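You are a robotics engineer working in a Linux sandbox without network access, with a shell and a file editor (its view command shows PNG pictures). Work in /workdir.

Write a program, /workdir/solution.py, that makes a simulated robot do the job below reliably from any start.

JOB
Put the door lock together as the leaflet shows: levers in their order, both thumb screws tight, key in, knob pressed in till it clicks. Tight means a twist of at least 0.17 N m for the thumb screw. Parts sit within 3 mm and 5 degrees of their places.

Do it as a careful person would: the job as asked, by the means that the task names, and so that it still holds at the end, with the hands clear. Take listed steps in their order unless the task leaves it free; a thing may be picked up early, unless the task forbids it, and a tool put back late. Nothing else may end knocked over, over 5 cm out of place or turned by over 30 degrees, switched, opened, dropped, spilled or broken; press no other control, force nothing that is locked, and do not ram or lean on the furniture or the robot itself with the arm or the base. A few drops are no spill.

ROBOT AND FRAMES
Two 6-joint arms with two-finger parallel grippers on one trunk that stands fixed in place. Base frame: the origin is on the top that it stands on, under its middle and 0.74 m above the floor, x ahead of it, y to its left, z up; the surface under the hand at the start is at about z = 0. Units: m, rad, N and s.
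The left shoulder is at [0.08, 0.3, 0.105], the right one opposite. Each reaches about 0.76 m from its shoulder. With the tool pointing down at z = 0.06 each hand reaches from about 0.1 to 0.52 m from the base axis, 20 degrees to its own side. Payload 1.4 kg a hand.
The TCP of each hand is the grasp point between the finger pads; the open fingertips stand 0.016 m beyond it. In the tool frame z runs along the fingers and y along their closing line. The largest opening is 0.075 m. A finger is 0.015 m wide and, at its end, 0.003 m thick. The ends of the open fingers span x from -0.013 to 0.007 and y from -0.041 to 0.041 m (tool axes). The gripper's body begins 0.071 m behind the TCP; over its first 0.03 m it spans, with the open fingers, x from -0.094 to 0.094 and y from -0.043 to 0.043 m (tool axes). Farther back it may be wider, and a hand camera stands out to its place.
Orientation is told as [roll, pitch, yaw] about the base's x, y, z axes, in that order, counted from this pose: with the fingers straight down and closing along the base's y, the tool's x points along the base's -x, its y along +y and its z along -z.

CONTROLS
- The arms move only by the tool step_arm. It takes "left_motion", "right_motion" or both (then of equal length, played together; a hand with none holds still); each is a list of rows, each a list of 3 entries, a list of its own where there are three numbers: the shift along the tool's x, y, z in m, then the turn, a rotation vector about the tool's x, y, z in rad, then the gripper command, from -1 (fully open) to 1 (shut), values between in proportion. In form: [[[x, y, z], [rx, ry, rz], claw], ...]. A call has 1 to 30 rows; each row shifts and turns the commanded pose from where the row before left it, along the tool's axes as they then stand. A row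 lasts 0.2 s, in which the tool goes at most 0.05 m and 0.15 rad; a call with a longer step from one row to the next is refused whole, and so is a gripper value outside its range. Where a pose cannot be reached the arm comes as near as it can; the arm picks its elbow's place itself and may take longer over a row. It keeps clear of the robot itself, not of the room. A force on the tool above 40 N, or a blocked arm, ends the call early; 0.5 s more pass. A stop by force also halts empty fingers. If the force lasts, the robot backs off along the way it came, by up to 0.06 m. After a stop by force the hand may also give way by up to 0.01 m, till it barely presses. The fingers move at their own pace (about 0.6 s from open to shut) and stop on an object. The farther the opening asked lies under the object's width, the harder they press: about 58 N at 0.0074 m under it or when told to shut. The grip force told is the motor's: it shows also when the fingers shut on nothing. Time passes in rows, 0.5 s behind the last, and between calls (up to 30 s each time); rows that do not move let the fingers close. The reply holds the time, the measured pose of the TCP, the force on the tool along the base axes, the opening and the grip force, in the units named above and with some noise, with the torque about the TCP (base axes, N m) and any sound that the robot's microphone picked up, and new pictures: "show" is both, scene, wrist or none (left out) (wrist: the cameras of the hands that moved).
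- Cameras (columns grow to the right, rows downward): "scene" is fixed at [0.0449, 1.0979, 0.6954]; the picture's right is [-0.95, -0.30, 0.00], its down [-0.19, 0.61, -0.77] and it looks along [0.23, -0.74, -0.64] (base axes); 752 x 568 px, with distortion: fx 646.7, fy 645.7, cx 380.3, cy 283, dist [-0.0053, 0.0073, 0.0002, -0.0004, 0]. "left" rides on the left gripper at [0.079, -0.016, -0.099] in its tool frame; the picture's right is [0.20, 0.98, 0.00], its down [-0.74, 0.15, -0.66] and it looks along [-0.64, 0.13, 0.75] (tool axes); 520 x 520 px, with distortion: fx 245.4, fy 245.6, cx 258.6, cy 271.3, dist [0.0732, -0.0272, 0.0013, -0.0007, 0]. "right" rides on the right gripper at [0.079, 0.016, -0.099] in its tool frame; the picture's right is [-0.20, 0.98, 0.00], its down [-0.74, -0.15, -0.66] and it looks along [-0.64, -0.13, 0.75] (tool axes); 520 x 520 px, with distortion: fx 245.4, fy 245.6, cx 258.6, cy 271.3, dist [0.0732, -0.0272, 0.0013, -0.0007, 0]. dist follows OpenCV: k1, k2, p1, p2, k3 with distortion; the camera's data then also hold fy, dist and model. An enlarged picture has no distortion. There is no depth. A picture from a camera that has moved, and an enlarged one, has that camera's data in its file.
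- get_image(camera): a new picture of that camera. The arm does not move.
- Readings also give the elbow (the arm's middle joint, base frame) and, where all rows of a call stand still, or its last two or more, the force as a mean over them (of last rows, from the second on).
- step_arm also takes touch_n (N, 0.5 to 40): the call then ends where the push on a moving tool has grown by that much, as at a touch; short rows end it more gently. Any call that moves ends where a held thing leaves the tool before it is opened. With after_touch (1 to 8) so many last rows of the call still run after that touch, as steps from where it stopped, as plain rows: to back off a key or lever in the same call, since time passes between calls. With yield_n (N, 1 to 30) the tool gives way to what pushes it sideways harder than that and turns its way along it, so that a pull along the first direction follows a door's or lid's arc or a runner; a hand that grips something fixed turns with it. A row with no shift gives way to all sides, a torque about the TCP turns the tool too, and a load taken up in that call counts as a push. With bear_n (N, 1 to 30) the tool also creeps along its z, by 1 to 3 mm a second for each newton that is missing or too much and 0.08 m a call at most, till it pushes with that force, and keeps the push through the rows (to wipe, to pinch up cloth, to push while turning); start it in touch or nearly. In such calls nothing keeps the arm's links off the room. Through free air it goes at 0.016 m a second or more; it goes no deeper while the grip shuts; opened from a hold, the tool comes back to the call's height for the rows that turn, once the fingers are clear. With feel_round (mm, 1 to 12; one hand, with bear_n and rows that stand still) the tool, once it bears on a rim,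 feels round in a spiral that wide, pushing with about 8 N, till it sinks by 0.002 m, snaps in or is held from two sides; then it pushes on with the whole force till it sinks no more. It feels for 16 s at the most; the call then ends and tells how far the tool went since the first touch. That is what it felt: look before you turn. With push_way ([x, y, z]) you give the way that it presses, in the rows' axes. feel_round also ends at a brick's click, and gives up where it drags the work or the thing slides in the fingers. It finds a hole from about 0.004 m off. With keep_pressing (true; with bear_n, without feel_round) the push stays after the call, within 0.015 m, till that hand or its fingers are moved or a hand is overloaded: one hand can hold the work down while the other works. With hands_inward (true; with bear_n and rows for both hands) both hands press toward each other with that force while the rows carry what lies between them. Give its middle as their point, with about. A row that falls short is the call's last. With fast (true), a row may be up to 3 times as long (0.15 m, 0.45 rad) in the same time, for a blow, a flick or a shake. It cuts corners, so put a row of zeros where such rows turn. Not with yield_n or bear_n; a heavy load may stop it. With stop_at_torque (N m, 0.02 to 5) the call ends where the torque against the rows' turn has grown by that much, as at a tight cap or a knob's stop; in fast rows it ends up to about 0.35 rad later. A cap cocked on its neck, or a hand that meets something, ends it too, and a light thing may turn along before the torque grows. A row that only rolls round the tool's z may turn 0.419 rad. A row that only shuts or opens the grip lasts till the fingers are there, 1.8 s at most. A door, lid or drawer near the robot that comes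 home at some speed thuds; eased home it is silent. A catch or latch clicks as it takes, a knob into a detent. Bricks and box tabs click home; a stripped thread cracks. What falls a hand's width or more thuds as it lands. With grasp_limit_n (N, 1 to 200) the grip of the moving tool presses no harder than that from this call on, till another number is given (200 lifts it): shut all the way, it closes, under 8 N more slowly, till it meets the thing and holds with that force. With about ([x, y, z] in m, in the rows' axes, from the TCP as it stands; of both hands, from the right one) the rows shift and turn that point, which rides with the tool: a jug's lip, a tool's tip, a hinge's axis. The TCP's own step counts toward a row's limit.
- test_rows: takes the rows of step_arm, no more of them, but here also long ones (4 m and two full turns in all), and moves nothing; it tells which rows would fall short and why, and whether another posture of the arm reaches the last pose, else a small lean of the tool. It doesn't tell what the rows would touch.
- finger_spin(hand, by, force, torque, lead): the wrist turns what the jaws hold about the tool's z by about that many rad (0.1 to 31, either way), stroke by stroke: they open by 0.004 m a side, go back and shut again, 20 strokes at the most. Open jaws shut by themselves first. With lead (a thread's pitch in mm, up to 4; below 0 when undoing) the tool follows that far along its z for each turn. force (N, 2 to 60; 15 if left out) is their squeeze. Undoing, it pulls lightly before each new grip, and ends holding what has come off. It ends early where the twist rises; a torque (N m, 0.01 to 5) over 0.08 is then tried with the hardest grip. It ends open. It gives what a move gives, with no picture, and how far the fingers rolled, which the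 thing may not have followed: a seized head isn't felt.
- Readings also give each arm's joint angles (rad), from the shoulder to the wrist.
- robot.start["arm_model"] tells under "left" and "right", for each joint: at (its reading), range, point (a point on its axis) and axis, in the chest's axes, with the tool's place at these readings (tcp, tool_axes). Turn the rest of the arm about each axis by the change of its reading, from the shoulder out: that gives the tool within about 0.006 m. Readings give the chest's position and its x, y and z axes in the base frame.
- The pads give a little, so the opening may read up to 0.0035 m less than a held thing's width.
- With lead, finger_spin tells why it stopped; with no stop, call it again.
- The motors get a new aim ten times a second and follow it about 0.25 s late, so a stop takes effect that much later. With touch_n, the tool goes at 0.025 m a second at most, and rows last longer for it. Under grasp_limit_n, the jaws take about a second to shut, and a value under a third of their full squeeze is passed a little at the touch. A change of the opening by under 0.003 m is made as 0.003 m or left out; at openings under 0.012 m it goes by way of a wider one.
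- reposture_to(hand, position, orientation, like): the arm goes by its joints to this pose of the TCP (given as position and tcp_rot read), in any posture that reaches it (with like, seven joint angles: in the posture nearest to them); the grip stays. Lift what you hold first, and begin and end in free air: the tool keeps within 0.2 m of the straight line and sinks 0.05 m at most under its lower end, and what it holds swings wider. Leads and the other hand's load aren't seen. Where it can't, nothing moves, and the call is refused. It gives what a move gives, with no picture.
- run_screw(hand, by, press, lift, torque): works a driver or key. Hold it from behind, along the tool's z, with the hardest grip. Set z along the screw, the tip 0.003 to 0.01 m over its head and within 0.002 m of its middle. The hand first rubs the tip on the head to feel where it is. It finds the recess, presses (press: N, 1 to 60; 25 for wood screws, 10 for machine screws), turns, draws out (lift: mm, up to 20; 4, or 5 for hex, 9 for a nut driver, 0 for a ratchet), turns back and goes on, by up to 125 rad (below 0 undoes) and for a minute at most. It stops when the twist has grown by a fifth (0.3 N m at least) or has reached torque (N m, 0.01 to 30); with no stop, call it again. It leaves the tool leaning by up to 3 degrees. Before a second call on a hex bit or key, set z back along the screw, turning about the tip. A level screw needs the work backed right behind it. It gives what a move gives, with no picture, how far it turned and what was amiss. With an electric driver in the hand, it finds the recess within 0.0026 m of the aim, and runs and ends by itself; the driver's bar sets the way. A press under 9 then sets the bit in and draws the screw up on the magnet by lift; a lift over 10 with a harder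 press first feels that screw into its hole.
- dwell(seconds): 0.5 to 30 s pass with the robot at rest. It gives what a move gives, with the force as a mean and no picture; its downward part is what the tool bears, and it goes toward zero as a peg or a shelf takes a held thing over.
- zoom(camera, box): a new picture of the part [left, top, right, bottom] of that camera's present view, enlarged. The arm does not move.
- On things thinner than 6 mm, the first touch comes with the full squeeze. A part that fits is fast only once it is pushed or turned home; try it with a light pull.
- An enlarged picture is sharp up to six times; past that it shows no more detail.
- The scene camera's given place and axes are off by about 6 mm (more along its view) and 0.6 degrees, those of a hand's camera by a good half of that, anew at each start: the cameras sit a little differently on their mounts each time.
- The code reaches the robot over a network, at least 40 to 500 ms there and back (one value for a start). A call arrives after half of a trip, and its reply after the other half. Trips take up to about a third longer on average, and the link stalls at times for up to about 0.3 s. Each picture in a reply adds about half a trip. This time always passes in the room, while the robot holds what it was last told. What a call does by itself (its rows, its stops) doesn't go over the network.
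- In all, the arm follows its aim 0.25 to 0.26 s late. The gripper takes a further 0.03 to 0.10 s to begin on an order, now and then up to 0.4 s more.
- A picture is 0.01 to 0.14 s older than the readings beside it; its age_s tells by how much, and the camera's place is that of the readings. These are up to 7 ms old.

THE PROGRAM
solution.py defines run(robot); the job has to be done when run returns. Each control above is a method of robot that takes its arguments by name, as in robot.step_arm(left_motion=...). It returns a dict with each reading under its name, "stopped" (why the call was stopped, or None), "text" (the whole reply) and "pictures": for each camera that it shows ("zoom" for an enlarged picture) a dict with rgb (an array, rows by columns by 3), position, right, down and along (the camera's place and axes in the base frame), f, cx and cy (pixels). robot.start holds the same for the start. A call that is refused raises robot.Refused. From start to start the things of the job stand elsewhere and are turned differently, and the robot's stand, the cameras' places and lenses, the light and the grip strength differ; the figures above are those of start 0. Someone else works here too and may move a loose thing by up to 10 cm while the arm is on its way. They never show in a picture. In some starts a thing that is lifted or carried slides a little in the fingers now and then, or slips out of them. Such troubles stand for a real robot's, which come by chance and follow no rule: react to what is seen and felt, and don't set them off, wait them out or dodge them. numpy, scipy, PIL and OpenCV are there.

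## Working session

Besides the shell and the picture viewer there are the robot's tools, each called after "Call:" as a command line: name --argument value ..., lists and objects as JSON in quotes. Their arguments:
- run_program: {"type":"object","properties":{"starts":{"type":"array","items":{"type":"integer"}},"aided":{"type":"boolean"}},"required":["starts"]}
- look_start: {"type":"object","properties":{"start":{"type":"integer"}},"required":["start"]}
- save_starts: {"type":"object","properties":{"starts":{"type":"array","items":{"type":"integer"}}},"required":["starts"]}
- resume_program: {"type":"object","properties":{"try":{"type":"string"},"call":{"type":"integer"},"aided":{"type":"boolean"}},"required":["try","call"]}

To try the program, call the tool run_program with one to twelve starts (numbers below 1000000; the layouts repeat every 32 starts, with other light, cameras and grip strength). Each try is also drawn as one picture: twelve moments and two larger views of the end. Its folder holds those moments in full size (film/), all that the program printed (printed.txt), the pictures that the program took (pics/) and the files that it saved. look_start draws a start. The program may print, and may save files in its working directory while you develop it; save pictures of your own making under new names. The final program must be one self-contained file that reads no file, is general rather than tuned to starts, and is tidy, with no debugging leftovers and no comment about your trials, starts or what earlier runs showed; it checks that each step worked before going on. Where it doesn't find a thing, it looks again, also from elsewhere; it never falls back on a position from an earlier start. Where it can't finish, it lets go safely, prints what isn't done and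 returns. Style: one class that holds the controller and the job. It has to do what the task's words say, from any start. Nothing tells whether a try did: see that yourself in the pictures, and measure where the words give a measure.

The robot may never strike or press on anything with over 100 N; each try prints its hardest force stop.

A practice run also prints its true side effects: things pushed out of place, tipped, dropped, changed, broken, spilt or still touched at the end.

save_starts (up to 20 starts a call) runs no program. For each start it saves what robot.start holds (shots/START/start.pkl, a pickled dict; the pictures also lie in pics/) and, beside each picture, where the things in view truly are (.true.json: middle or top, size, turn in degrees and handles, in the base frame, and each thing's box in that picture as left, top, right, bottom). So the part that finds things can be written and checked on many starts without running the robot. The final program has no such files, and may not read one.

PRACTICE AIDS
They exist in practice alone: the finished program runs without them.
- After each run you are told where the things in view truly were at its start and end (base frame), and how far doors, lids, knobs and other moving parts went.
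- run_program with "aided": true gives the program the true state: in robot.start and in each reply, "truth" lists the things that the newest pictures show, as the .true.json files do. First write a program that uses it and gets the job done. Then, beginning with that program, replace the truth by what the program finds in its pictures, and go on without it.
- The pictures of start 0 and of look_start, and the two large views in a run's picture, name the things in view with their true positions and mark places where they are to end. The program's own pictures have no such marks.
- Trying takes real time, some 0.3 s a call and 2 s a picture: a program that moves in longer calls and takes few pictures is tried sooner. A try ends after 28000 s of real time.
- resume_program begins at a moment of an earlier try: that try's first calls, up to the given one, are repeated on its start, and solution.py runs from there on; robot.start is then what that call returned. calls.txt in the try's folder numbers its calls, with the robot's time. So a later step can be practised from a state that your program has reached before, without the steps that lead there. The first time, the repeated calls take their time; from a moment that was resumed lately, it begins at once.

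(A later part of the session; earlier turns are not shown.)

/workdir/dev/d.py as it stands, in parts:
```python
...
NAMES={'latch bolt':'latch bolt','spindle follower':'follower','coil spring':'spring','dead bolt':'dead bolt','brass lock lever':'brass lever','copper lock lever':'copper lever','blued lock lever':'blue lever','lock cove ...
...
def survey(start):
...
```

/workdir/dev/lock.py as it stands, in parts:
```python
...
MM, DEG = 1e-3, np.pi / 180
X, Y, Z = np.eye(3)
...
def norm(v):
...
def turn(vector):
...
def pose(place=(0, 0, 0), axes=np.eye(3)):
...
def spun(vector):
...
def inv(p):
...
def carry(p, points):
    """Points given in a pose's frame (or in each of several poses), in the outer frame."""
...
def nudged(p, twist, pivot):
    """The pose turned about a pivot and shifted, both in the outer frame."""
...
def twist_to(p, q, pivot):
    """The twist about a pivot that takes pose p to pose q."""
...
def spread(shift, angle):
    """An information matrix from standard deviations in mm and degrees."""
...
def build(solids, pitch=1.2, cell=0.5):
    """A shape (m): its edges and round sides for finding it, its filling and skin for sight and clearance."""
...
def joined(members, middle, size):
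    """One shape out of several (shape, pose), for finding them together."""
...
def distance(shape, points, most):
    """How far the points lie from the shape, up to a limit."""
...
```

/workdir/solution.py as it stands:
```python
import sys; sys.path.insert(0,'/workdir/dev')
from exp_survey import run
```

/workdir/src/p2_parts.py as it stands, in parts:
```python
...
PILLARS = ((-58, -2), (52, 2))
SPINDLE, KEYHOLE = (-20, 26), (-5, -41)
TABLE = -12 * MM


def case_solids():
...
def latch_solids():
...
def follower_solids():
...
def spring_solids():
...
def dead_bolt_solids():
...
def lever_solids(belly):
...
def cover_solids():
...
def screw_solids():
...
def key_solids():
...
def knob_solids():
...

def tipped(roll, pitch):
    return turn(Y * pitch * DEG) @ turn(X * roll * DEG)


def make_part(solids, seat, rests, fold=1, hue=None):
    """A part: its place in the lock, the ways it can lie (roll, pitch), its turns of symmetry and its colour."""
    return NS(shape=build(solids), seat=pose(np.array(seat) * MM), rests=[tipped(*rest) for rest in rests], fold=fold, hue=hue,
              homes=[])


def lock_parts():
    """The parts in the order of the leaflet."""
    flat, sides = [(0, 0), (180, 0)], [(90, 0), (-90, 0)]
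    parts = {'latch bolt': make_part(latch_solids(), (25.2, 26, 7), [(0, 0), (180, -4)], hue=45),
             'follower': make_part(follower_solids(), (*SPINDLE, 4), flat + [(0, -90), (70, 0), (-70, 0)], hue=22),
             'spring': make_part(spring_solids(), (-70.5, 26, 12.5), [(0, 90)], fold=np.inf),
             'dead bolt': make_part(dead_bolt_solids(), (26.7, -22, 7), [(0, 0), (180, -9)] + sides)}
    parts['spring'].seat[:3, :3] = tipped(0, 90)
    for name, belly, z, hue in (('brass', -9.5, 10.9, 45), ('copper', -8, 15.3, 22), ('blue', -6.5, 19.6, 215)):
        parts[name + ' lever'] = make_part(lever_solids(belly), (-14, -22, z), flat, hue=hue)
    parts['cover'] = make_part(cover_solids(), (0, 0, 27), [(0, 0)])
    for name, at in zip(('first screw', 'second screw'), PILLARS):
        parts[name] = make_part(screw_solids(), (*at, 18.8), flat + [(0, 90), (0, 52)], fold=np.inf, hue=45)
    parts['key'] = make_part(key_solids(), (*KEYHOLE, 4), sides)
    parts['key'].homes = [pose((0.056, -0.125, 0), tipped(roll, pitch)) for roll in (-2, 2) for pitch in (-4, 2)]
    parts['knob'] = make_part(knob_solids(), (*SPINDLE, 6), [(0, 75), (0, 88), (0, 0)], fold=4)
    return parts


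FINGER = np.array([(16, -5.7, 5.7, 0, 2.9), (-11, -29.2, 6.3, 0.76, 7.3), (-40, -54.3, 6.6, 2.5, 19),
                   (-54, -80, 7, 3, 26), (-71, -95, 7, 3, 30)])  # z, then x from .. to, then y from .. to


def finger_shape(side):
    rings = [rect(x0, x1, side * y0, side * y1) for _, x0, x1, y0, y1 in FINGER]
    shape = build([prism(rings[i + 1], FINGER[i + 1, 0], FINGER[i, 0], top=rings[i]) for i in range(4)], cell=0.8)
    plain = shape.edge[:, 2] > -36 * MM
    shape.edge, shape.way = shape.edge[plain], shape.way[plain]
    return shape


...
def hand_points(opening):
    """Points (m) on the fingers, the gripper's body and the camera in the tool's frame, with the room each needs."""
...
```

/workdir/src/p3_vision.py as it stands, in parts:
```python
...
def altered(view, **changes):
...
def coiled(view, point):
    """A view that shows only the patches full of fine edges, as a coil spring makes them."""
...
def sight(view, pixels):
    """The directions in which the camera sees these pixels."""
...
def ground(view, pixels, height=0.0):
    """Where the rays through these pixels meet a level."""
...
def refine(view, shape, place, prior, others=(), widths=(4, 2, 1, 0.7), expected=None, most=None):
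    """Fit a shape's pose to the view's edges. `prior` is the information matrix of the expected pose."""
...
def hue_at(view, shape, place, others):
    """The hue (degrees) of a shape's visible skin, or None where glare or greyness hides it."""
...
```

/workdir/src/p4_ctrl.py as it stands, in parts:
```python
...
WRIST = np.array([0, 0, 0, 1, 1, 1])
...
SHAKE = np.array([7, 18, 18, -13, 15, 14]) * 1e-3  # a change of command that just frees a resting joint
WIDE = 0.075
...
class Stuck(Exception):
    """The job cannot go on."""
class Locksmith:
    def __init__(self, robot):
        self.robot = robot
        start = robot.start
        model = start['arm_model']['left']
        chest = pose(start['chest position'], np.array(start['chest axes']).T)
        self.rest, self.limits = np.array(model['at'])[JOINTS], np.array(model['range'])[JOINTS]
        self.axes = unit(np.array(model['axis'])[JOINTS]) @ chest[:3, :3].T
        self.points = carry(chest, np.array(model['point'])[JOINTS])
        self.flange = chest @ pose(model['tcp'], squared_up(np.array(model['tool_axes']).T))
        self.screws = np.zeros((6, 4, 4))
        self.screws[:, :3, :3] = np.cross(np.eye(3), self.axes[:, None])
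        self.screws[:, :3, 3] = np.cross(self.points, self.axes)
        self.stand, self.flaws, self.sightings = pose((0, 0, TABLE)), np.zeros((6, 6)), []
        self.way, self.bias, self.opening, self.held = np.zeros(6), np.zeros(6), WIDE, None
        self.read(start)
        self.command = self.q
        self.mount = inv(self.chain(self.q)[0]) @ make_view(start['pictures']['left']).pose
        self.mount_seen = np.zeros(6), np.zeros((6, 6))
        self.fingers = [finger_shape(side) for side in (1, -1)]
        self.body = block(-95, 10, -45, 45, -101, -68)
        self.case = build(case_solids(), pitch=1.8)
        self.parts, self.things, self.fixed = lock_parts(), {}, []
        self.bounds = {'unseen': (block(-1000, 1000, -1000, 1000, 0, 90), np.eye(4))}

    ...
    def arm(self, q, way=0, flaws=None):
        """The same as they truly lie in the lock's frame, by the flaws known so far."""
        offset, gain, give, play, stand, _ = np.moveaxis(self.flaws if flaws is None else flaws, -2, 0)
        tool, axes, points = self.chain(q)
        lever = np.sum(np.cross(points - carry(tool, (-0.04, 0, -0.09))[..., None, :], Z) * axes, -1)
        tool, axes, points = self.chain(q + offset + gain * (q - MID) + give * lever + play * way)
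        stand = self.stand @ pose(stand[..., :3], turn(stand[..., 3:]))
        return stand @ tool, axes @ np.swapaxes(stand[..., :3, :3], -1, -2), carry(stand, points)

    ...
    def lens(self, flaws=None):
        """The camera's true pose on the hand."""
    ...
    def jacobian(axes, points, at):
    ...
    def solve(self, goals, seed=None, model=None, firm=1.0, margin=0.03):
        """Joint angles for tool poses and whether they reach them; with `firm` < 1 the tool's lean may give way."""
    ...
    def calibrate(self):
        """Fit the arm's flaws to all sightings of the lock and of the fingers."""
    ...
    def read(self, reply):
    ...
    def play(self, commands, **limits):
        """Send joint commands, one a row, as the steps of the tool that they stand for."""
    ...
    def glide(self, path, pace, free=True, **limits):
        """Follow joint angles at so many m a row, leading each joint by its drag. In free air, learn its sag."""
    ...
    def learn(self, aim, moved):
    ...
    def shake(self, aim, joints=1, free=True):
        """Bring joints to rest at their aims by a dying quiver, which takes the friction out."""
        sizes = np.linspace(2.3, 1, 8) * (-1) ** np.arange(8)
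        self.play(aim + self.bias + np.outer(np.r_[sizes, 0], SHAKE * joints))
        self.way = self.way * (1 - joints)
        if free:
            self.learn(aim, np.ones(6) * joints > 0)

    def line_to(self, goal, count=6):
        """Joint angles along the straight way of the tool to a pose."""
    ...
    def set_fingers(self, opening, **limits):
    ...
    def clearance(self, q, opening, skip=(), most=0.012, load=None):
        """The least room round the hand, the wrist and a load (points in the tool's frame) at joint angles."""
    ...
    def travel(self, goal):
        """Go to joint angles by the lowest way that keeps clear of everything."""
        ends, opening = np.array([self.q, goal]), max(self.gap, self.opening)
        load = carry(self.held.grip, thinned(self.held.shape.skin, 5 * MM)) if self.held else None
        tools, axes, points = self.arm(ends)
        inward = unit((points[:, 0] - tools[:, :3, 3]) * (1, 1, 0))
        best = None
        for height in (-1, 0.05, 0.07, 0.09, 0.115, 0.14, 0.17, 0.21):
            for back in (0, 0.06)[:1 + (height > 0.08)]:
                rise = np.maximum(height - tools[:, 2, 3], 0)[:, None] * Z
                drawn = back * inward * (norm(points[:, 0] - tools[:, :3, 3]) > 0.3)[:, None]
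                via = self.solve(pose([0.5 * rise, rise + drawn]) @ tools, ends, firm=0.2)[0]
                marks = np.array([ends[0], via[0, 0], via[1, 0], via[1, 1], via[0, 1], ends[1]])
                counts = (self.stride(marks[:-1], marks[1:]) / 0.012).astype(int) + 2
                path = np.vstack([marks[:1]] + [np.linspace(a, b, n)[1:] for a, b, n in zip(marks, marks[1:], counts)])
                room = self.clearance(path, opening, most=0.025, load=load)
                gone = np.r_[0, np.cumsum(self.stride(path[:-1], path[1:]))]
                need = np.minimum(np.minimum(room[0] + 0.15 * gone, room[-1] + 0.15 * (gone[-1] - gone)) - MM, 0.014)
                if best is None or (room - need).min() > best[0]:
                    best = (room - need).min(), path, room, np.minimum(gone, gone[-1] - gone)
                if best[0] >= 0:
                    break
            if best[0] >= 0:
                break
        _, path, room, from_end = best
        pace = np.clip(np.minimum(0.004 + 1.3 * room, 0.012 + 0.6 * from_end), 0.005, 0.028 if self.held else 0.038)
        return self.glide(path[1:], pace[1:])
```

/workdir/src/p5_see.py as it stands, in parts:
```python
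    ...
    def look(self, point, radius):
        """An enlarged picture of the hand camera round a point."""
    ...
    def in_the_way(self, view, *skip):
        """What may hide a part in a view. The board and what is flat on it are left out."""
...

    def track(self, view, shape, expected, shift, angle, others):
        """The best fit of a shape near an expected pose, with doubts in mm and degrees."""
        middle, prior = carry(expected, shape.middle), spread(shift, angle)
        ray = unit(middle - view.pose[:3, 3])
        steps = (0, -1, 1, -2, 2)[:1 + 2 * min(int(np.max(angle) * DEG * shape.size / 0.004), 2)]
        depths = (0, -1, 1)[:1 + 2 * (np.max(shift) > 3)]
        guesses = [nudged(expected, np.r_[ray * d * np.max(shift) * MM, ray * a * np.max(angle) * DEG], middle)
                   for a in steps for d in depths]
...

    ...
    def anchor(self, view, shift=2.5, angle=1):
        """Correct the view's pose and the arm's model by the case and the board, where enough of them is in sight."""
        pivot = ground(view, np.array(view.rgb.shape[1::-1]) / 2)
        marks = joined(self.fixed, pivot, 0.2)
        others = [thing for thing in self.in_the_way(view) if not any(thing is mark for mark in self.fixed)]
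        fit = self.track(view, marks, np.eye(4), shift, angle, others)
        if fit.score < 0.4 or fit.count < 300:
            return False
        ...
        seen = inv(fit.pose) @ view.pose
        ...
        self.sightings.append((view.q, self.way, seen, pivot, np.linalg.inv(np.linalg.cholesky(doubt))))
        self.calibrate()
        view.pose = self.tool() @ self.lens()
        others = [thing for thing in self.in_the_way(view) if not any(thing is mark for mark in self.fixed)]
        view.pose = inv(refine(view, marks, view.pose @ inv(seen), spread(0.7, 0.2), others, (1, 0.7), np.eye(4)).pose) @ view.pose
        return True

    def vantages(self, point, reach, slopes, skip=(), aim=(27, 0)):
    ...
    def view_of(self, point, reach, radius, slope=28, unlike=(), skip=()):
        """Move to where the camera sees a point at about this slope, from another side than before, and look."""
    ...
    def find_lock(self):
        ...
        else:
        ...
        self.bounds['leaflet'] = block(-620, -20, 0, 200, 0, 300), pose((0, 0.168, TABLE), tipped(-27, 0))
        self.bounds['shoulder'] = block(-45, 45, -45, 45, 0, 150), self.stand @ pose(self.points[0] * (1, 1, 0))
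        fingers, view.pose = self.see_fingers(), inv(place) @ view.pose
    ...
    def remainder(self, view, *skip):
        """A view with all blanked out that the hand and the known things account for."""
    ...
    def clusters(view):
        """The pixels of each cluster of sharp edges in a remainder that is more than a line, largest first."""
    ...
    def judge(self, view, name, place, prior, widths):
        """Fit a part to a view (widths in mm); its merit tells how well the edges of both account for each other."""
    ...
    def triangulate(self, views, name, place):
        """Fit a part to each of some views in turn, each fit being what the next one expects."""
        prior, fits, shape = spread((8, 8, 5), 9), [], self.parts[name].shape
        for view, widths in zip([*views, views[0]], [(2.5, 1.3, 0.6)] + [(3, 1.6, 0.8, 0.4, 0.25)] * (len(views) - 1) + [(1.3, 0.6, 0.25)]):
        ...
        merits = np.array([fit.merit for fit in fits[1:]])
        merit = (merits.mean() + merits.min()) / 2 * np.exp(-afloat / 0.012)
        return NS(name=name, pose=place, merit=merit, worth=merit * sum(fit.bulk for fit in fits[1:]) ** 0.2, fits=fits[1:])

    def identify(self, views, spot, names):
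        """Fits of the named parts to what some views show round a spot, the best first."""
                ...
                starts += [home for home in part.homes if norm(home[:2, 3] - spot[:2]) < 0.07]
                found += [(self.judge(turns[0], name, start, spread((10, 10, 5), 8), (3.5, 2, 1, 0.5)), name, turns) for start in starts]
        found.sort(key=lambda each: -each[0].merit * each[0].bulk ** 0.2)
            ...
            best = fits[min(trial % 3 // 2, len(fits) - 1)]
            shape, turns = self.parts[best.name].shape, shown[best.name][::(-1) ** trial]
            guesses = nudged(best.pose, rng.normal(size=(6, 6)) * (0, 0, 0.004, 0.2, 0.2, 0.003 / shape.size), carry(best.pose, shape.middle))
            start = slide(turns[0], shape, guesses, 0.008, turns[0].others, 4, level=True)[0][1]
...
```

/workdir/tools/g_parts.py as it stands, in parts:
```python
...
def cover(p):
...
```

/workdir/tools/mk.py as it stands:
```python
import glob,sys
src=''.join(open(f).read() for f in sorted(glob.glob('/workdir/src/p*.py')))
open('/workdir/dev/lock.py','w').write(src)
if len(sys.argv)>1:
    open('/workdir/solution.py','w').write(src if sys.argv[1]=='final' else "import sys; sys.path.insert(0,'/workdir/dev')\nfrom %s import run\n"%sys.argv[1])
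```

View /workdir/view/m.jpg

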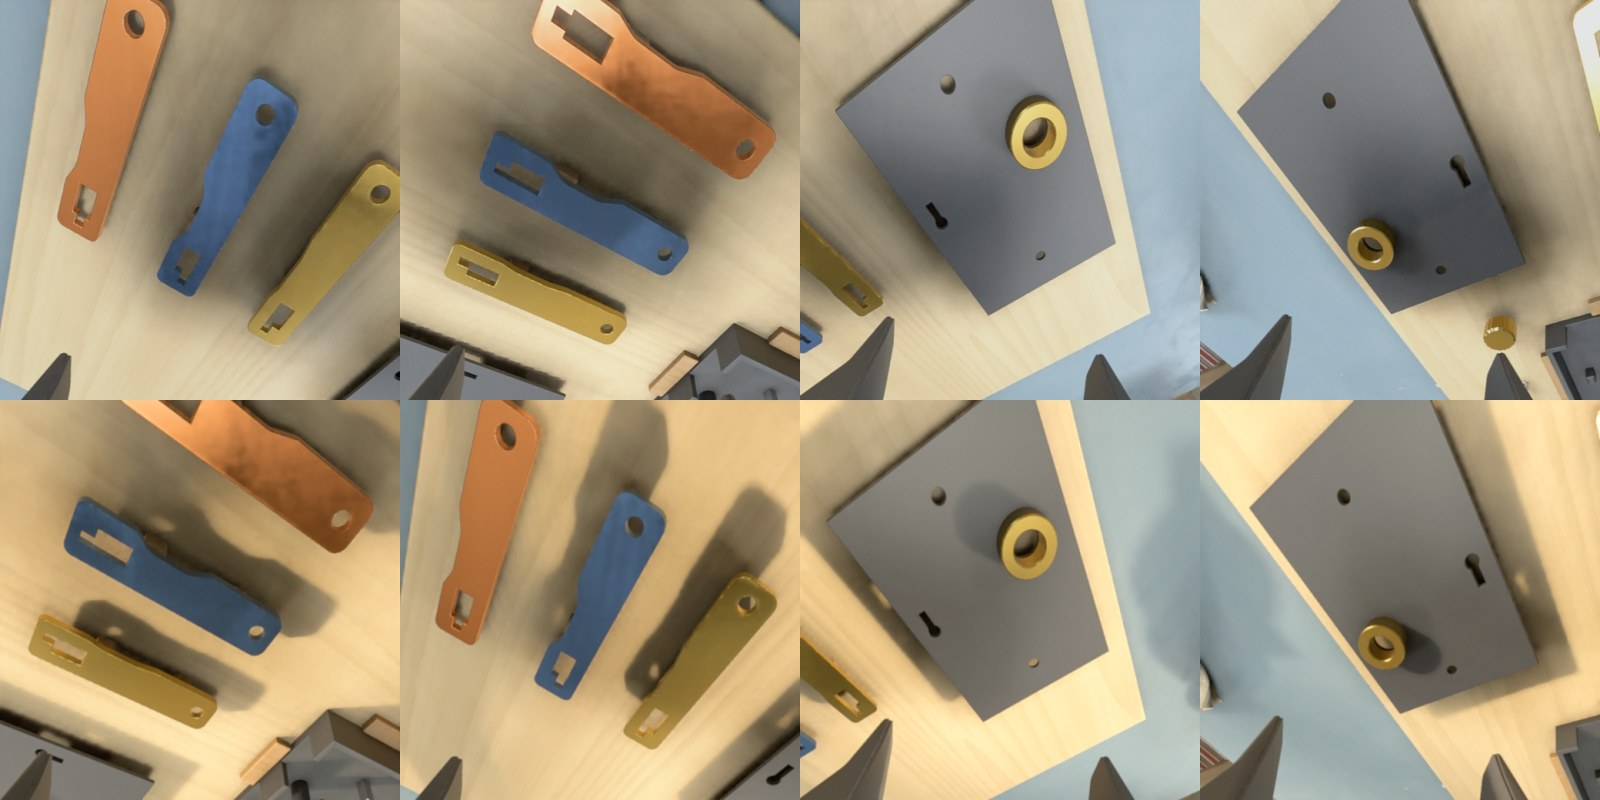

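```bash
cd /workdir && python - <<'E'
import re
s=open('src/p2_parts.py').read()
a=s.index('def tipped('); b=s.index('FINGER = np.array')
fing=s[b:]
s=s[:a]+fing.rstrip('\n')+'''


def tipped(roll, pitch):
    return turn(Y * pitch * DEG) @ turn(X * roll * DEG)


def pinch(point, across, width, depth, cost=0.0, turns=(0,)):
    """Grips across a point from all round, the fingertips so far past it: the tool's pose, the width and a cost."""
    start = pose(np.array(point) * MM, np.c_[np.cross(across, -Z), across, -Z])
    grips = [spun(a * DEG * Z) @ start @ spun(flip * Z) @ spun(lean * DEG * Y) @ pose((depth * MM - TIP) * Z)
             for a in turns for flip in (0, np.pi) for lean in np.arange(0, 360, 9)]
    return [(grip, width * MM, cost) for grip in grips]


def make_part(solids, seat, rests, grips, fold=1, hue=None, sway=9, clear=0.3):
    """A part: its place in the lock, the ways it can lie (roll, pitch), its grips, its turns of symmetry, its hue,
    how far it may lie tilted (degrees) and the merit from which a sight of it counts."""
    shape = build(solids)
    grips = [(grip, width, cost) for grip, width, cost in grips
             if distance(shape, carry(grip, hand_points(round(width + 3 * MM, 3))[:, :3]), MM).min() > 0.6 * MM]
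    grips, widths, costs = (np.array(each) for each in zip(*grips))
    count = min(fold, 48)
    return NS(shape=shape, seat=pose(np.array(seat) * MM), rests=[tipped(*rest) for rest in rests], homes=[], grips=grips, widths=widths,
              costs=costs, fold=fold, turns=spun(np.outer(np.arange(count) * 2 * np.pi / count, Z)), hue=hue, sway=sway, clear=clear)


def lock_parts():
    """The parts in the order of the leaflet."""
    flat, sides, half = [(0, 0), (180, 0)], [(90, 0), (-90, 0)], np.arange(0, 180, 10)
    grips = [grip for x in (10, 14, 18, 22) for depth in (3, 0) for grip in pinch((x, 0, 6), Y, 7.6, depth, abs(x - 14) / 20 + (3 - depth) / 6)]
    grips += pinch((43, 0, 9), Y, 21.4, 3, 1.5) + pinch((-14, 0, 6), Y, 41.6, 2, 1.5)
    parts = {'latch bolt': make_part(latch_solids(), (24.7, 26, 7), [(0, 0), (180, -4)], grips, hue=38)}
    grips = pinch((0, 0, 16), Y, 17.9, 4, 0, half) + pinch((0, 0, 20), Y, 17.9, 3.5, 0.5, half) + pinch((-4, 0, 10), X, 25.9, 3, 0.8)
    parts['follower'] = make_part(follower_solids(), (*SPINDLE, 4), flat + [(0, -90), (90, 15), (-90, 15)], grips, hue=22)
    grips = pinch((0, 0, 18.5), Y, 11, 0) + pinch((0, 0, 18.5), Y, 11, 3.5)
    spring = parts['spring'] = make_part(spring_solids(), (-70.5, 26, 12.5), [(0, 90)], grips[80:], np.inf, sway=2, clear=0.17)
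    spring.seat[:3, :3] = tipped(0, 90)
    spring.turns = np.vstack([spring.turns, pose(26 * MM * Z, tipped(0, 180)) @ spring.turns])
    grips = [grip for x in (32, 36) for depth in (3.5, 0) for grip in pinch((x, 0, 9.5), Y, 23.8, depth, (3.5 - depth) / 8)]
    grips += pinch((43.7, 0, 11.5), X, 37.2, 3, 1) + pinch((17, 0, 2), Y, 23.8, 1.2, 2) + pinch((46, 0, 9.5), Y, 23.8, 3.5, 1)
    parts['dead bolt'] = make_part(dead_bolt_solids(), (26.7, -22, 7), [(0, 0), (180, -9)] + sides, grips)
    grips = pinch((-18, 0, 2.2), Y, 22, 3.7) + pinch((-18, 0, 2.2), Y, 22, 1.4, 1)
    for name, belly, z, hue in (('brass', -9.5, 10.9, 38), ('copper', -8, 15.3, 23), ('blue', -6.5, 19.6, 214)):
        parts[name + ' lever'] = make_part(lever_solids(belly), (-14, -22, z), flat, grips, hue=hue)
    grips = [grip for a in range(-45, 46, 15) for grip in pinch((0, 0, 9), turn(Z * (37.6 + a) * DEG) @ Y, 29.6, 4, (a / 40) ** 2)]
    parts['cover'] = make_part(cover_solids(), (0, 0, 27), [(0, 0)], [(pose(np.r_[SPINDLE, 0] * MM) @ g, w, c) for g, w, c in grips])
    for name, at in zip(('first screw', 'second screw'), PILLARS):
        parts[name] = make_part(screw_solids(), (*at, 18.8), flat + [(0, 90), (0, 52)], pinch((0, 0, 18), Y, 22.7, 4), np.inf, 38, clear=0.27)
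    key = parts['key'] = make_part(key_solids(), (*KEYHOLE, 4), sides, pinch((0, 0, 62), Y, 4.8, 8) + pinch((0, 0, 62), X, 26.1, 1.5, 1),
                                   clear=0.25)
    key.homes = [pose((0.056, -0.125, 0), tipped(roll, pitch)) for roll in (-2, 2) for pitch in (-4, 2)]
    parts['knob'] = make_part(knob_solids(), (*SPINDLE, 6), [(0, 75), (0, 88), (0, 0)], pinch((0, 0, 67), Y, 46, 9, 0, half[:9]), 4)
    return parts
'''
s=s.replace('''    grips = pinch((0, 0, 18.5), Y, 11, 0) + pinch((0, 0, 18.5), Y, 11, 3.5)
    spring = parts['spring'] = make_part(spring_solids(), (-70.5, 26, 12.5), [(0, 90)], grips[80:], np.inf, sway=2, clear=0.17)
''','''    spring = parts['spring'] = make_part(spring_solids(), (-70.5, 26, 12.5), [(0, 90)], pinch((0, 0, 18.5), Y, 11, 3.5), np.inf, None, 2, 0.17)
''')
s=s.replace("TABLE = -12 * MM\n","TABLE = -12 * MM\nTIP = 16 * MM\n")
open('src/p2_parts.py','w').write(s)

s=open('src/p4_ctrl.py').read()
s=s.replace("self.stand, self.flaws, self.sightings = pose((0, 0, TABLE)), np.zeros((6, 6)), []","self.stand, self.local, self.flaws, self.sightings = pose((0, 0, TABLE)), np.eye(4), np.zeros((6, 6)), []")
s=s.replace("stand = self.stand @ pose(stand[..., :3], turn(stand[..., 3:]))","stand = self.local @ self.stand @ pose(stand[..., :3], turn(stand[..., 3:]))")
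s=s.replace("self.parts, self.things, self.fixed = lock_parts(), {}, []","self.parts, self.things, self.fixed, self.seated = lock_parts(), {}, [], []")
s=s.replace('''        self.play(aim + self.bias + np.outer(np.r_[sizes, 0], SHAKE * joints))''','''        self.play(np.where(joints, aim + self.bias, self.command) + np.outer(np.r_[sizes, 0], SHAKE * joints))''')
s=s.replace('''        if free:
            self.learn(aim, np.ones(6) * joints > 0)''','''        if free:
            self.learn(np.where(joints, aim, self.q), np.ones(6) * joints > 0)''')
s=s.replace('''        ends, opening = np.array([self.q, goal]), max(self.gap, self.opening)
''','''        ends, opening, self.local = np.array([self.q, goal]), max(self.gap, self.opening), np.eye(4)
''')
s=s.replace('''                need = np.minimum(np.minimum(room[0] + 0.15 * gone, room[-1] + 0.15 * (gone[-1] - gone)) - MM, 0.014)
                if best is None or (room - need).min() > best[0]:
                    best = (room - need).min(), path, room, np.minimum(gone, gone[-1] - gone)
''','''                left, lowest = gone[-1] - gone, carry(self.arm(path)[0], TIP * Z[None] if load is None else load)[..., 2].min(1)
                spare = min((room - np.minimum(np.minimum(room[0] + 0.15 * gone, room[-1] + 0.15 * left) - MM, 0.014)).min(),
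                            (lowest - np.minimum(np.minimum(lowest[0] + 0.3 * gone, lowest[-1] + 0.3 * left) - 0.01, 0.04)).min())
                if best is None or spare > best[0]:
                    best = spare, path, room, np.minimum(gone, left)
''')
s=s.replace('''        """Go to joint angles by the lowest way that keeps clear of everything."""''','''        """Go to joint angles by the lowest way that keeps clear of everything, also of things that may have been moved."""''')
open('src/p4_ctrl.py','w').write(s)

s=open('src/p5_see.py').read()
s=s.replace('''        pivot = ground(view, np.array(view.rgb.shape[1::-1]) / 2)
        marks = joined(self.fixed, pivot, 0.2)
        others = [thing for thing in self.in_the_way(view) if not any(thing is mark for mark in self.fixed)]
        fit = self.track(view, marks, np.eye(4), shift, angle, others)
''','''        pivot = ground(view, np.array(view.rgb.shape[1::-1]) / 2)
        marks = joined(self.fixed + self.lock()[1:], pivot, 0.2)
        others = self.apart_from(view, marks)
        fit = self.track(view, marks, np.eye(4), shift, angle, others)
''')
s=s.replace('''        self.calibrate()
        view.pose = self.tool() @ self.lens()
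        others = [thing for thing in self.in_the_way(view) if not any(thing is mark for mark in self.fixed)]
        view.pose = inv(refine(view, marks, view.pose @ inv(seen), spread(0.7, 0.2), others, (1, 0.7), np.eye(4)).pose) @ view.pose
        return True
''','''        self.local = np.eye(4)
        self.calibrate()
        view.pose = self.tool() @ self.lens()
        fit = refine(view, marks, view.pose @ inv(seen), spread(0.7, 0.2), self.apart_from(view, marks), (1, 0.7), np.eye(4))
        self.local = inv(fit.pose)
        view.pose = self.local @ view.pose
        return True
''')
s=s.replace('''    def track(self, view''','''    def apart_from(self, view, marks):
        return [thing for thing in self.in_the_way(view) if not any(thing is mark for mark in marks.members)]

    def lock(self):
        """The case and, once it is on, the cover."""
        return self.fixed[:1] + [self.things[name] for name in self.seated if name == 'cover']

    def track(self, view''')
s=s.replace("prior, fits, shape = spread((8, 8, 5), 9), [], self.parts[name].shape","part, fits = self.parts[name], []\n        prior, shape = spread((8, 8, 5), (part.sway, part.sway, 9)), part.shape")
s=s.replace('''        merit = (merits.mean() + merits.min()) / 2 * np.exp(-afloat / 0.012)
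''','''        merit = (merits.mean() + merits.min()) / 2 * np.exp(-afloat / 0.012)
        hues = [hue_at(view, shape, place, view.others) for view in views] if part.hue and merit > 0.2 else []
        merit *= max((0.7 + 0.3 * np.exp(-((hue - part.hue) / 14) ** 2) for hue in hues if hue is not None), default=1)
''')
s=s.replace("found += [(self.judge(turns[0], name, start, spread((10, 10, 5), 8), (3.5, 2, 1, 0.5)), name, turns) for start in starts]",
 "prior = spread((10, 10, 5), (part.sway, part.sway, 8))\n                found += [(self.judge(turns[0], name, start, prior, (3.5, 2, 1, 0.5)), name, turns) for start in starts]")
s=s.replace('''            shape, turns = self.parts[best.name].shape, shown[best.name][::(-1) ** trial]
            guesses = nudged(best.pose, rng.normal(size=(6, 6)) * (0, 0, 0.004, 0.2, 0.2, 0.003 / shape.size), carry(best.pose, shape.middle))''',
'''            shape, sway, turns = self.parts[best.name].shape, 1.3 * self.parts[best.name].sway * DEG, shown[best.name][::(-1) ** trial]
            guesses = nudged(best.pose, rng.normal(size=(6, 6)) * (0, 0, 0.004, sway, sway, 0.003 / shape.size), carry(best.pose, shape.middle))''')
s+='''
    def missing(self):
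        """The parts whose place is not known; of the two like screws only one."""
        names = [name for name in self.parts if name not in self.things and not (self.held and self.held.name == name)]
        return [name for name in names if name != 'second screw' or 'first screw' not in names]

    def examine(self, spot, span):
        """Look at a spot from two sides and note the parts that lie there."""
        views = []
        for _ in range(2):
            view = self.view_of(spot, 0.24, np.clip(span / 2 + 0.045, 0.06, 0.125), unlike=views)
            if view:
                self.anchor(view)
                views.append(view)
        while views and self.missing():
            fits = [fit for fit in self.identify(views, spot, self.missing()) if fit.merit > self.parts[fit.name].clear]
            if not fits:
                return
            self.things[fits[0].name] = self.parts[fits[0].name].shape, fits[0].pose
            if distance(self.parts[fits[0].name].shape, carry(inv(fits[0].pose), spot[None]), 0.02)[0] < 0.02:
                return

    def search(self, centres):
        """Look down on these places, then closely at all that is not accounted for, till no part is missing."""
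        views = []
        for centre in centres:
            view = self.view_of(np.array([*centre[:2], 0]), 0.32, 0.2, 0)
            if view:
                self.anchor(view, 4, 1)
                views.append(view)
        spots, tried, count = [], [], None
        while self.missing():
            if count != len(self.things):
                count, spots = len(self.things), []
                for view in views:
                    rest = self.remainder(view)
                    for blob in self.clusters(rest):
                        points = ground(view, blob, 0.008)
                        spots.append(((points.min(0) + points.max(0)) / 2, norm(np.ptp(points, axis=0)), len(blob) / rest.scale))
            spots = [each for each in spots if all(norm(each[0] - before) > 0.025 for before in tried)]
            if not spots:
                return False
            here = self.tool()[:3, 3]
            spot, span, _ = max(spots, key=lambda each: min(each[2], 400) / (0.4 + norm(each[0] - here)))
            tried.append(spot)
            self.examine(spot, span)
        return True

    def find_parts(self, near=None):
        """Find all parts that are missing: near a place if one is given, then all over the table."""
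        rounds = [[(x, y) for i, x in enumerate(xs) for y in ys[::(-1) ** i]]
                  for xs, ys in (((0.22, 0.01, -0.2, -0.41), (-0.14, 0.1)), ((-0.5, -0.3, -0.1, 0.12, 0.3), (0.2, -0.02, -0.24)))]
        if near is not None:
            rounds[:0] = [[near], [near + 0.1 * turn(Z * a * DEG)[:, 0] for a in (45, 135, 225, 315)]]
        found = any(self.search(centres) for centres in rounds)
        self.bounds.pop('unseen', None)
        return found
'''
open('src/p5_see.py','w').write(s)
E
cat > src/p6_work.py <<'E'

    # ------------------------------------------------------------ choosing a grip

    def rate(self, name, tools, slack, rise):
        """What it costs to hold a part with the tool at these poses (by grip, last) and to come there from so far above."""
        cost = np.full(tools.shape[:-2], np.inf)
        openings = np.round(self.parts[name].widths + slack + np.zeros(cost.shape), 3)
        live = np.flatnonzero((tools[..., 2, 2] < -0.25) & (np.abs(tools[..., 2, 1]) < 0.45) & (tools[..., 2, 3] > TABLE))
        if len(live):
            tools, openings = tools.reshape(-1, 4, 4)[live], openings.ravel()[live]
            q, reached = self.solve(tools, margin=0.06)
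            above, high = self.solve(pose(rise * Z) @ tools, q)
            room = np.zeros(len(live))
            for opening in np.unique(openings[reached & high]):
                some = reached & high & (openings == opening)
                room[some] = self.clearance(q[some], opening, [name], 0.005)
            edge = np.minimum(np.minimum(q, above) - self.limits[:, 0], self.limits[:, 1] - np.maximum(q, above))
            strain = np.sum(np.maximum(1 - edge / 0.3, 0) ** 2, -1) + (np.arccos(np.clip(-tools[:, 2, 2], -1, 1)) / 0.45) ** 2
            cost.ravel()[live] = np.where(room > 0.4 * MM, strain + 2.5 * MM / np.maximum(room, 0.4 * MM) + (tools[:, 2, 1] / 0.15) ** 2, np.inf)
        return cost

    def takings(self, name, place):
        """For each grip, the best way to take a part from a pose: its cost, the tool's pose and the jaws' slack."""
        part = self.parts[name]
        skews = pose(TIP * Z) @ spun(np.outer((0, -9, 9, -18, 18), X) * DEG) @ pose(-TIP * Z)
        tools = (place @ part.turns)[:, None] @ part.grips
        if len(part.turns) == 1:
            tools = pose(np.outer((0, 1, 1, 2, 2), Z) * 1.5 * MM)[:, None] @ tools @ skews[:, None]
        extra = np.array([0, 1.5, 1.5, 3, 3])[:, None] if len(part.turns) == 1 else 0
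        costs = self.rate(name, tools, 0.014, 0.025) + extra
        slack = 0.014
        if costs.min() > 4:
            narrow = self.rate(name, tools, 0.006, 0.025) + extra + 1.5
            costs, slack = min((costs, slack), (narrow, 0.006), key=lambda each: each[0].min())
        return costs.min(0), tools[costs.argmin(0), np.arange(len(part.grips))], slack

    def settings(self, name, grips=None):
        """For each grip, the best way to let a part go in the lock: its cost and the part's pose."""
        part = self.parts[name]
        drops = np.array([0, 1.5, 3, 5, 8] if name == 'spring' or 'lever' in name else [0]) * MM
        places = (pose(np.outer(drops, Z))[:, None] @ part.seat @ part.turns[::1 + len(part.turns) // 48]).reshape(-1, 4, 4)
        costs = self.rate(name, places[:, None] @ part.grips, 0.005, self.entry(name, part.seat) + 0.008)
        costs += np.repeat(drops / 0.004, len(places) // len(drops))[:, None]
        return costs.min(0), places[costs.argmin(0)]

    def entry(self, name, place):
        """How far above a pose a part is clear of everything."""
        heights = np.arange(0, 0.06, MM)
        near = self.room(carry(pose(np.outer(heights, Z)) @ place, self.parts[name].shape.skin), [name], 0.004).min(1) < 2.2 * MM
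        return heights[near].max(initial=0) + MM

    def stages(self, name):
        """Poses in which a part can be put down on free spots of the board, to be taken anew."""
        part, places = self.parts[name], []
        spots = np.mgrid[-0.36:0.37:0.02, -0.14:0.15:0.02, 0.011:0.012].reshape(3, -1).T
        free = self.room(spots[:, None] + np.outer((0, 0.015), Z), [name, 'board'], 0.1).min(1)
        reach = norm(spots - self.bounds['shoulder'][1][:3, 3])
        spot = spots[np.argmax(np.minimum(free, part.shape.size / 2 + 0.03) - np.abs(reach - 0.33) / 6)] * (1, 1, 0)
        for rest in part.rests:
            points = part.shape.skin @ rest.T
            place = pose(spot - np.r_[(rest @ part.shape.middle)[:2], points[:, 2].min() - 0.5 * MM], rest)
            places += list(nudged(place, np.outer(np.arange(0, 360, 30) * DEG, np.eye(6)[5]), spot))
        return np.array(places)

    def plan(self, name):
        """How to take a part and where to let it go: in the lock, or first on the board if no one grip serves for both."""
        part, place = self.parts[name], self.things[name][1]
        taking, tools, slack = self.takings(name, place)
        setting, goals = self.settings(name)
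        final = (taking + setting + part.costs).min() < 14
        if not final:
            stages = self.stages(name)
            between = self.rate(name, stages[:, None] @ part.grips, 0.01, 0.025) + part.costs / 2
            onward = setting
            for _ in range(2):
                costs = between + (between + onward).min(1, keepdims=True) + 6
                onward = np.minimum(setting, costs.min(0))
            final = (taking + setting).min() <= (taking + costs.min(0)).min()
            if not final:
                setting, goals = costs.min(0), stages[costs.argmin(0)]
        best = np.argmin(taking + setting + part.costs)
        if not np.isfinite(taking[best] + setting[best]):
            raise Stuck(f'the {name} lies where the hand cannot take it')
        twin = min(part.turns, key=lambda each: norm(twist_to(place @ each @ part.grips[best], tools[best], tools[best, :3, 3]) * (9, 9, 9, 1, 1, 1)))
        return NS(name=name, place=place @ twin, tool=tools[best], grip=part.grips[best], width=part.widths[best], slack=slack, goal=goals[best],
                  final=final)

    # ------------------------------------------------------------ taking and placing

    def shift(self, goal, pace=0.004, free=True):
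        """Move the tool straight to a pose."""
        return self.glide(self.line_to(goal), pace, free)

    def above(self, tool, rise):
        """Joint angles with the tool so far above a pose, leaning if it must."""
        return self.solve(pose(rise * Z) @ tool, self.solve(tool)[0], firm=0.2, margin=0.05)[0]

    def resight(self, view, name, expected, prior, others):
        """The fit of a part near an expected pose; `prior` holds the doubts in mm and degrees."""
        part = self.parts[name]
        shown = coiled(view, expected[:3, 3]) if name == 'spring' else view
        return self.track(shown, part.shape, expected, *prior, others)

    def take(self, plan):
        """Take a part as planned, looking on the way down. Tells whether it is in the hand."""
        name, part = plan.name, self.parts[plan.name]
        place, aim = plan.place, inv(plan.place) @ plan.tool
        self.opening = min(plan.width + plan.slack, WIDE)
        self.travel(self.above(plan.tool, 0.045))
        for rise in (0.014, 0.006):
            view = self.look(carry(place, part.shape.middle), part.shape.size / 2 + 0.025)
            fit = self.resight(view, name, place, ((3, 3, 1.5), (2, 2, 3)), self.in_the_way(view, name))
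            if fit.score < part.clear:
                return False
            place = fit.pose
            self.things[name] = part.shape, place
            self.shift(pose(rise * Z) @ place @ aim)
            self.shake(self.solve(pose(rise * Z) @ place @ aim, self.q)[0])
        self.shift(place @ aim, 0.003, False)
        lying = inv(self.tool()) @ place
        self.set_fingers(0)
        if abs(self.gap + MM - plan.width) > 3.5 * MM:
            self.let_go(plan.width + plan.slack)
            return False
        pad = (TIP - 0.005) * Z
        miss = twist_to(inv(plan.grip), lying, pad) * (1, 0, 1, 0, 1, 0)
        self.held = NS(name=name, shape=part.shape, grip=nudged(inv(plan.grip), miss, pad), width=plan.width)
        del self.things[name]
        way = place[:3, 2] if name == 'key' and place[2, 2] > 0.9 else Z
        self.shift(pose((self.entry(name, place) + 0.012) * way) @ self.tool(), 0.005, False)
        return self.holding()

    def holding(self):
        return abs(self.gap + MM - self.held.width) < 4 * MM

    def let_go(self, opening):
        """Open the jaws and draw the hand up."""
        self.set_fingers(opening)
        self.held = None
        self.glide(np.linspace(self.q, self.solve(pose(0.03 * Z) @ self.tool(), self.q, firm=0.3)[0], 5)[1:], 0.004, False)

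    def see_grip(self, view, shift, angle):
        """Measure how the part sits in the hand."""
        held, tool = self.held, view.pose @ inv(self.lens())
        others = [(shape, inv(tool) @ place) for shape, place in self.in_the_way(view, held.name)]
        doubts = (shift, 0.4, shift), (1 + angle / 3, angle, 1 + angle / 3)
        fit = self.resight(altered(view, pose=self.lens()), held.name, held.grip, doubts, others)
        if fit.score > self.parts[held.name].clear:
            held.grip = fit.pose
        return fit.score > self.parts[held.name].clear

    def see_lock(self, view):
        """Correct the arm's model for the present posture by the lock alone."""
        marks = joined(self.lock(), self.tool()[:3, 3], 0.2)
        fit = refine(view, marks, np.eye(4), spread(2, 0.6), self.apart_from(view, marks), (3, 1.5, 1, 0.7))
        if fit.score > 0.3:
            self.local, view.pose = inv(fit.pose) @ self.local, inv(fit.pose) @ view.pose
        return fit.score > 0.3

    def watch(self):
        """See the lock and the part in the hand in one picture; gives the part's pose."""
        view = self.look(self.case.middle, 0.12)
        self.see_grip(view, 0.7, 1)
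        self.see_lock(view)
        return self.tool() @ self.held.grip

    def trim(self, goal, point):
        """Bring a point of the held part over its goal, and turn the part right, with the wrist alone."""
        tool, axes, points = self.arm(self.q, self.way)
        at = carry(tool @ self.held.grip, point)
        rates, miss = self.jacobian(axes, points, at), twist_to(tool @ self.held.grip, goal, at)
        weight = np.array([1, 1, 0, 0.01, 0.01, 0.06])
        step = np.linalg.lstsq(rates[:, 3:] * weight[:, None], miss * weight, rcond=None)[0]
        self.shake(self.q + np.r_[0, 0, 0, step], WRIST)

    def insert(self, goal):
        """Lower the held part to a pose in the lock, lining it up by sight. Tells how far it stays above it."""
        held = self.held
        entry, heights = self.entry(held.name, goal), carry(goal, held.shape.skin)[:, 2]
        foot = held.shape.skin[heights < heights.min() + 3 * MM]
        self.travel(self.above(goal @ inv(held.grip), entry + 0.012))
        view = self.look(self.case.middle, 0.16)
        self.anchor(view, 4, 1.5)
        self.see_grip(self.look(carry(self.tool() @ held.grip, held.shape.middle), held.shape.size / 2 + 0.015), 2, 4)
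        asked, rng = np.inf, np.random.default_rng(1)
        for step in range(30):
            if not self.holding():
                return np.inf
            miss = carry(self.watch(), foot) - carry(goal, foot)
            aside, height = norm(miss[:, :2]).max(), miss[:, 2].mean()
            if height < 0.8 * MM:
                break

            def joints(level):
                return self.solve(pose(level * Z) @ goal @ inv(held.grip), self.q)[0]

            if height > entry + 3 * MM or height > entry - 3.5 * MM and aside > 2 * MM:
                self.glide(joints(entry)[None], 0.004)
                self.shake(joints(entry))
                asked = entry
            elif height > asked + 3 * MM and height < entry - MM:
                asked = min(height + 3 * MM, entry)
                self.shake(joints(asked), free=False)
            elif aside > 0.55 * MM and height > entry - 1.5 * MM:
                self.trim(goal, foot.mean(0))
            else:
                asked = max(height - 8 * MM, -2.5 * MM)
                self.glide((self.q + joints(asked) - joints(height))[None], 0.002, False)
                self.shake(joints(asked), free=False)
        return height

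    def sits(self, name):
        """Look whether a part sits in its place."""
        part = self.parts[name]
        view = self.look(self.case.middle, 0.12)
        self.see_lock(view)
        fit = self.resight(view, name, self.things[name][1], (1.5, 2), self.in_the_way(view, name))
        self.things[name] = part.shape, fit.pose
        misses = twist_to(part.seat @ part.turns, fit.pose, carry(part.seat, part.shape.middle))
        miss = misses[norm(misses[:, 3:]).argmin()]
        return fit.score > part.clear and norm(miss[:3]) < 2.4 * MM and norm(miss[3:]) < 4.5 * DEG

    def fit_part(self, name):
        """Put a part in its place, finding it again and taking it anew where that is needed."""
        part, last = self.parts[name], None
        for _ in range(8):
            if name not in self.things:
                self.find_parts(last)
            if name not in self.things:
                raise Stuck(f'the {name} was not found')
            plan = self.plan(name)
            last = carry(plan.place, part.shape.middle)
            if not self.take(plan):
                self.things.pop(name, None)
                self.held = None
                continue
            self.insert(plan.goal)
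            self.things[name] = part.shape, self.tool() @ self.held.grip
            self.let_go(plan.width + 0.005)
            if self.sits(name):
                self.seated.append(name)
                return
        raise Stuck(f'the {name} would not go into its place')
E
python tools/mk.py; cat > tools/t_plan.py <<'E'
import sys; sys.path.insert(0,'/workdir/dev')
from d import *
t=time.time(); D=survey(int(sys.argv[1])); s=D.s; s.bounds.pop('unseen'); print('init',time.time()-t)
C=[v for v in D.views if v.tag=='close']
for V in zip(C[::2],C[1::2]):
    v=V[0]; name=NAMES[v.thing['name']]; c=carry(D.W,v.thing['centre']); s.gap=v.gap
    if name in s.things: name='second screw'
    f=s.identify(V,np.r_[c[:2],.01],[name])[0]; s.things[name]=s.parts[name].shape,f.pose
pickle.dump({n:p for n,(_,p) in s.things.items()},open('/workdir/view/things%s.pkl'%sys.argv[1],'wb'))
for n,p in s.parts.items():
    t=time.time(); P=s.plan(n); g=P.goal@P.grip
    print(n,len(p.grips),P.final,'tip',carry(P.grip,TIP*Z)*1e3,'w %.1f'%(P.width*1e3),'pick z',P.tool[:3,2],'goal z',g[:3,2],'x',g[:3,0],'drop %.1f entry %.0f t %.1f'%((P.goal[2,3]-p.seat[2,3])*1e3,s.entry(n,P.goal)*1e3,time.time()-t))
    s.things[n]=p.shape,p.seat; s.seated.append(n)
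E
python tools/t_plan.py 32
```

```text
init 2.9579555988311768Traceback (most recent call last):
  File "/workdir/tools/t_plan.py", line 8, in <module>
    f=s.identify(V,np.r_[c[:2],.01],[name])[0]; s.things[name]=s.parts[name].shape,f.pose
      ~~~~~~~~~~^^^^^^^^^^^^^^^^^^^^^^^^^^^
  File "/workdir/dev/lock.py", line 1082, in identify
    for _, place in slide(turns[0], part.shape, guesses, reach, view.others, shrink, level=True)[:2]]
                                                                ^^^^^^^^^^^
AttributeError: 'types.SimpleNamespace' object has no attribute 'others'
```

```bash
cd /workdir && sed -i 's/guesses, reach, view.others, shrink, level=True/guesses, reach, turns[0].others, shrink, level=True/' src/p5_see.py && python tools/mk.py && python tools/t_plan.py 32
```

```text
init 3.199331521987915
latch bolt 369 True tip [18.  0.  6.] w 7.6 pick z [ 0.05  0.05 -1.  ] goal z [ 0.  0. -1.] x [1. 0. 0.] drop 0.0 entry 21 t 0.5
follower 948 True tip [ 0.63  0.   12.05] w 17.9 pick z [-0.11 -0.25 -0.96] goal z [ 0.16  0.   -0.99] x [-0.99  0.   -0.16] drop 0.0 entry 13 t 1.7
spring 80 True tip [-3.46  0.   17.95] w 11.0 pick z [-0.06  0.01 -1.  ] goal z [-0.16 -0.   -0.99] x [ 0.99 -0.   -0.16] drop 5.0 entry 16 t 2.7
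dead bolt 468 True tip [43.7   0.47  8.54] w 37.2 pick z [-0.19  0.   -0.98] goal z [-0.    0.16 -0.99] x [ 0.   -0.99 -0.16] drop 0.0 entry 21 t 0.6
brass lever 160 True tip [-18.    0.   -1.5] w 22.0 pick z [ 0.   -0.02 -1.  ] goal z [ 0.  0. -1.] x [-1.  0.  0.] drop 0.0 entry 17 t 0.7
copper lever 160 True tip [-18.    0.   -1.5] w 22.0 pick z [ 0. -0. -1.] goal z [ 0.  0. -1.] x [-1.  0.  0.] drop 0.0 entry 13 t 0.6
blue lever 160 True tip [-18.    0.   -1.5] w 22.0 pick z [-0.01  0.01 -1.  ] goal z [ 0.  0. -1.] x [-1.  0.  0.] drop 0.0 entry 9 t 0.7
cover 44 True tip [-19.5   26.38   5.05] w 29.6 pick z [ 0.12  0.1  -0.99] goal z [ 0.12  0.1  -0.99] x [-0.78 -0.6  -0.16] drop 0.0 entry 6 t 0.3
first screw 80 True tip [ 0.  0. 14.] w 22.7 pick z [-0.   -0.01 -1.  ] goal z [ 0.  0. -1.] x [ 0.71 -0.71  0.  ] drop 0.0 entry 13 t 1.6
second screw 80 True tip [ 0.  0. 14.] w 22.7 pick z [-0.  0. -1.] goal z [ 0.  0. -1.] x [ 0.71 -0.71  0.  ] drop 0.0 entry 13 t 1.6
key 160 True tip [ 0.  0. 54.] w 4.8 pick z [ 0.06  0.02 -1.  ] goal z [ 0.  0. -1.] x [-1.  0.  0.] drop 0.0 entry 28 t 0.2
knob 720 True tip [ 5.51  3.18 60.64] w 46.0 pick z [ 0.24  0.44 -0.86] goal z [ 0.61  0.35 -0.71] x [-0.61 -0.35 -0.71] drop 0.0 entry 27 t 0.8
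```

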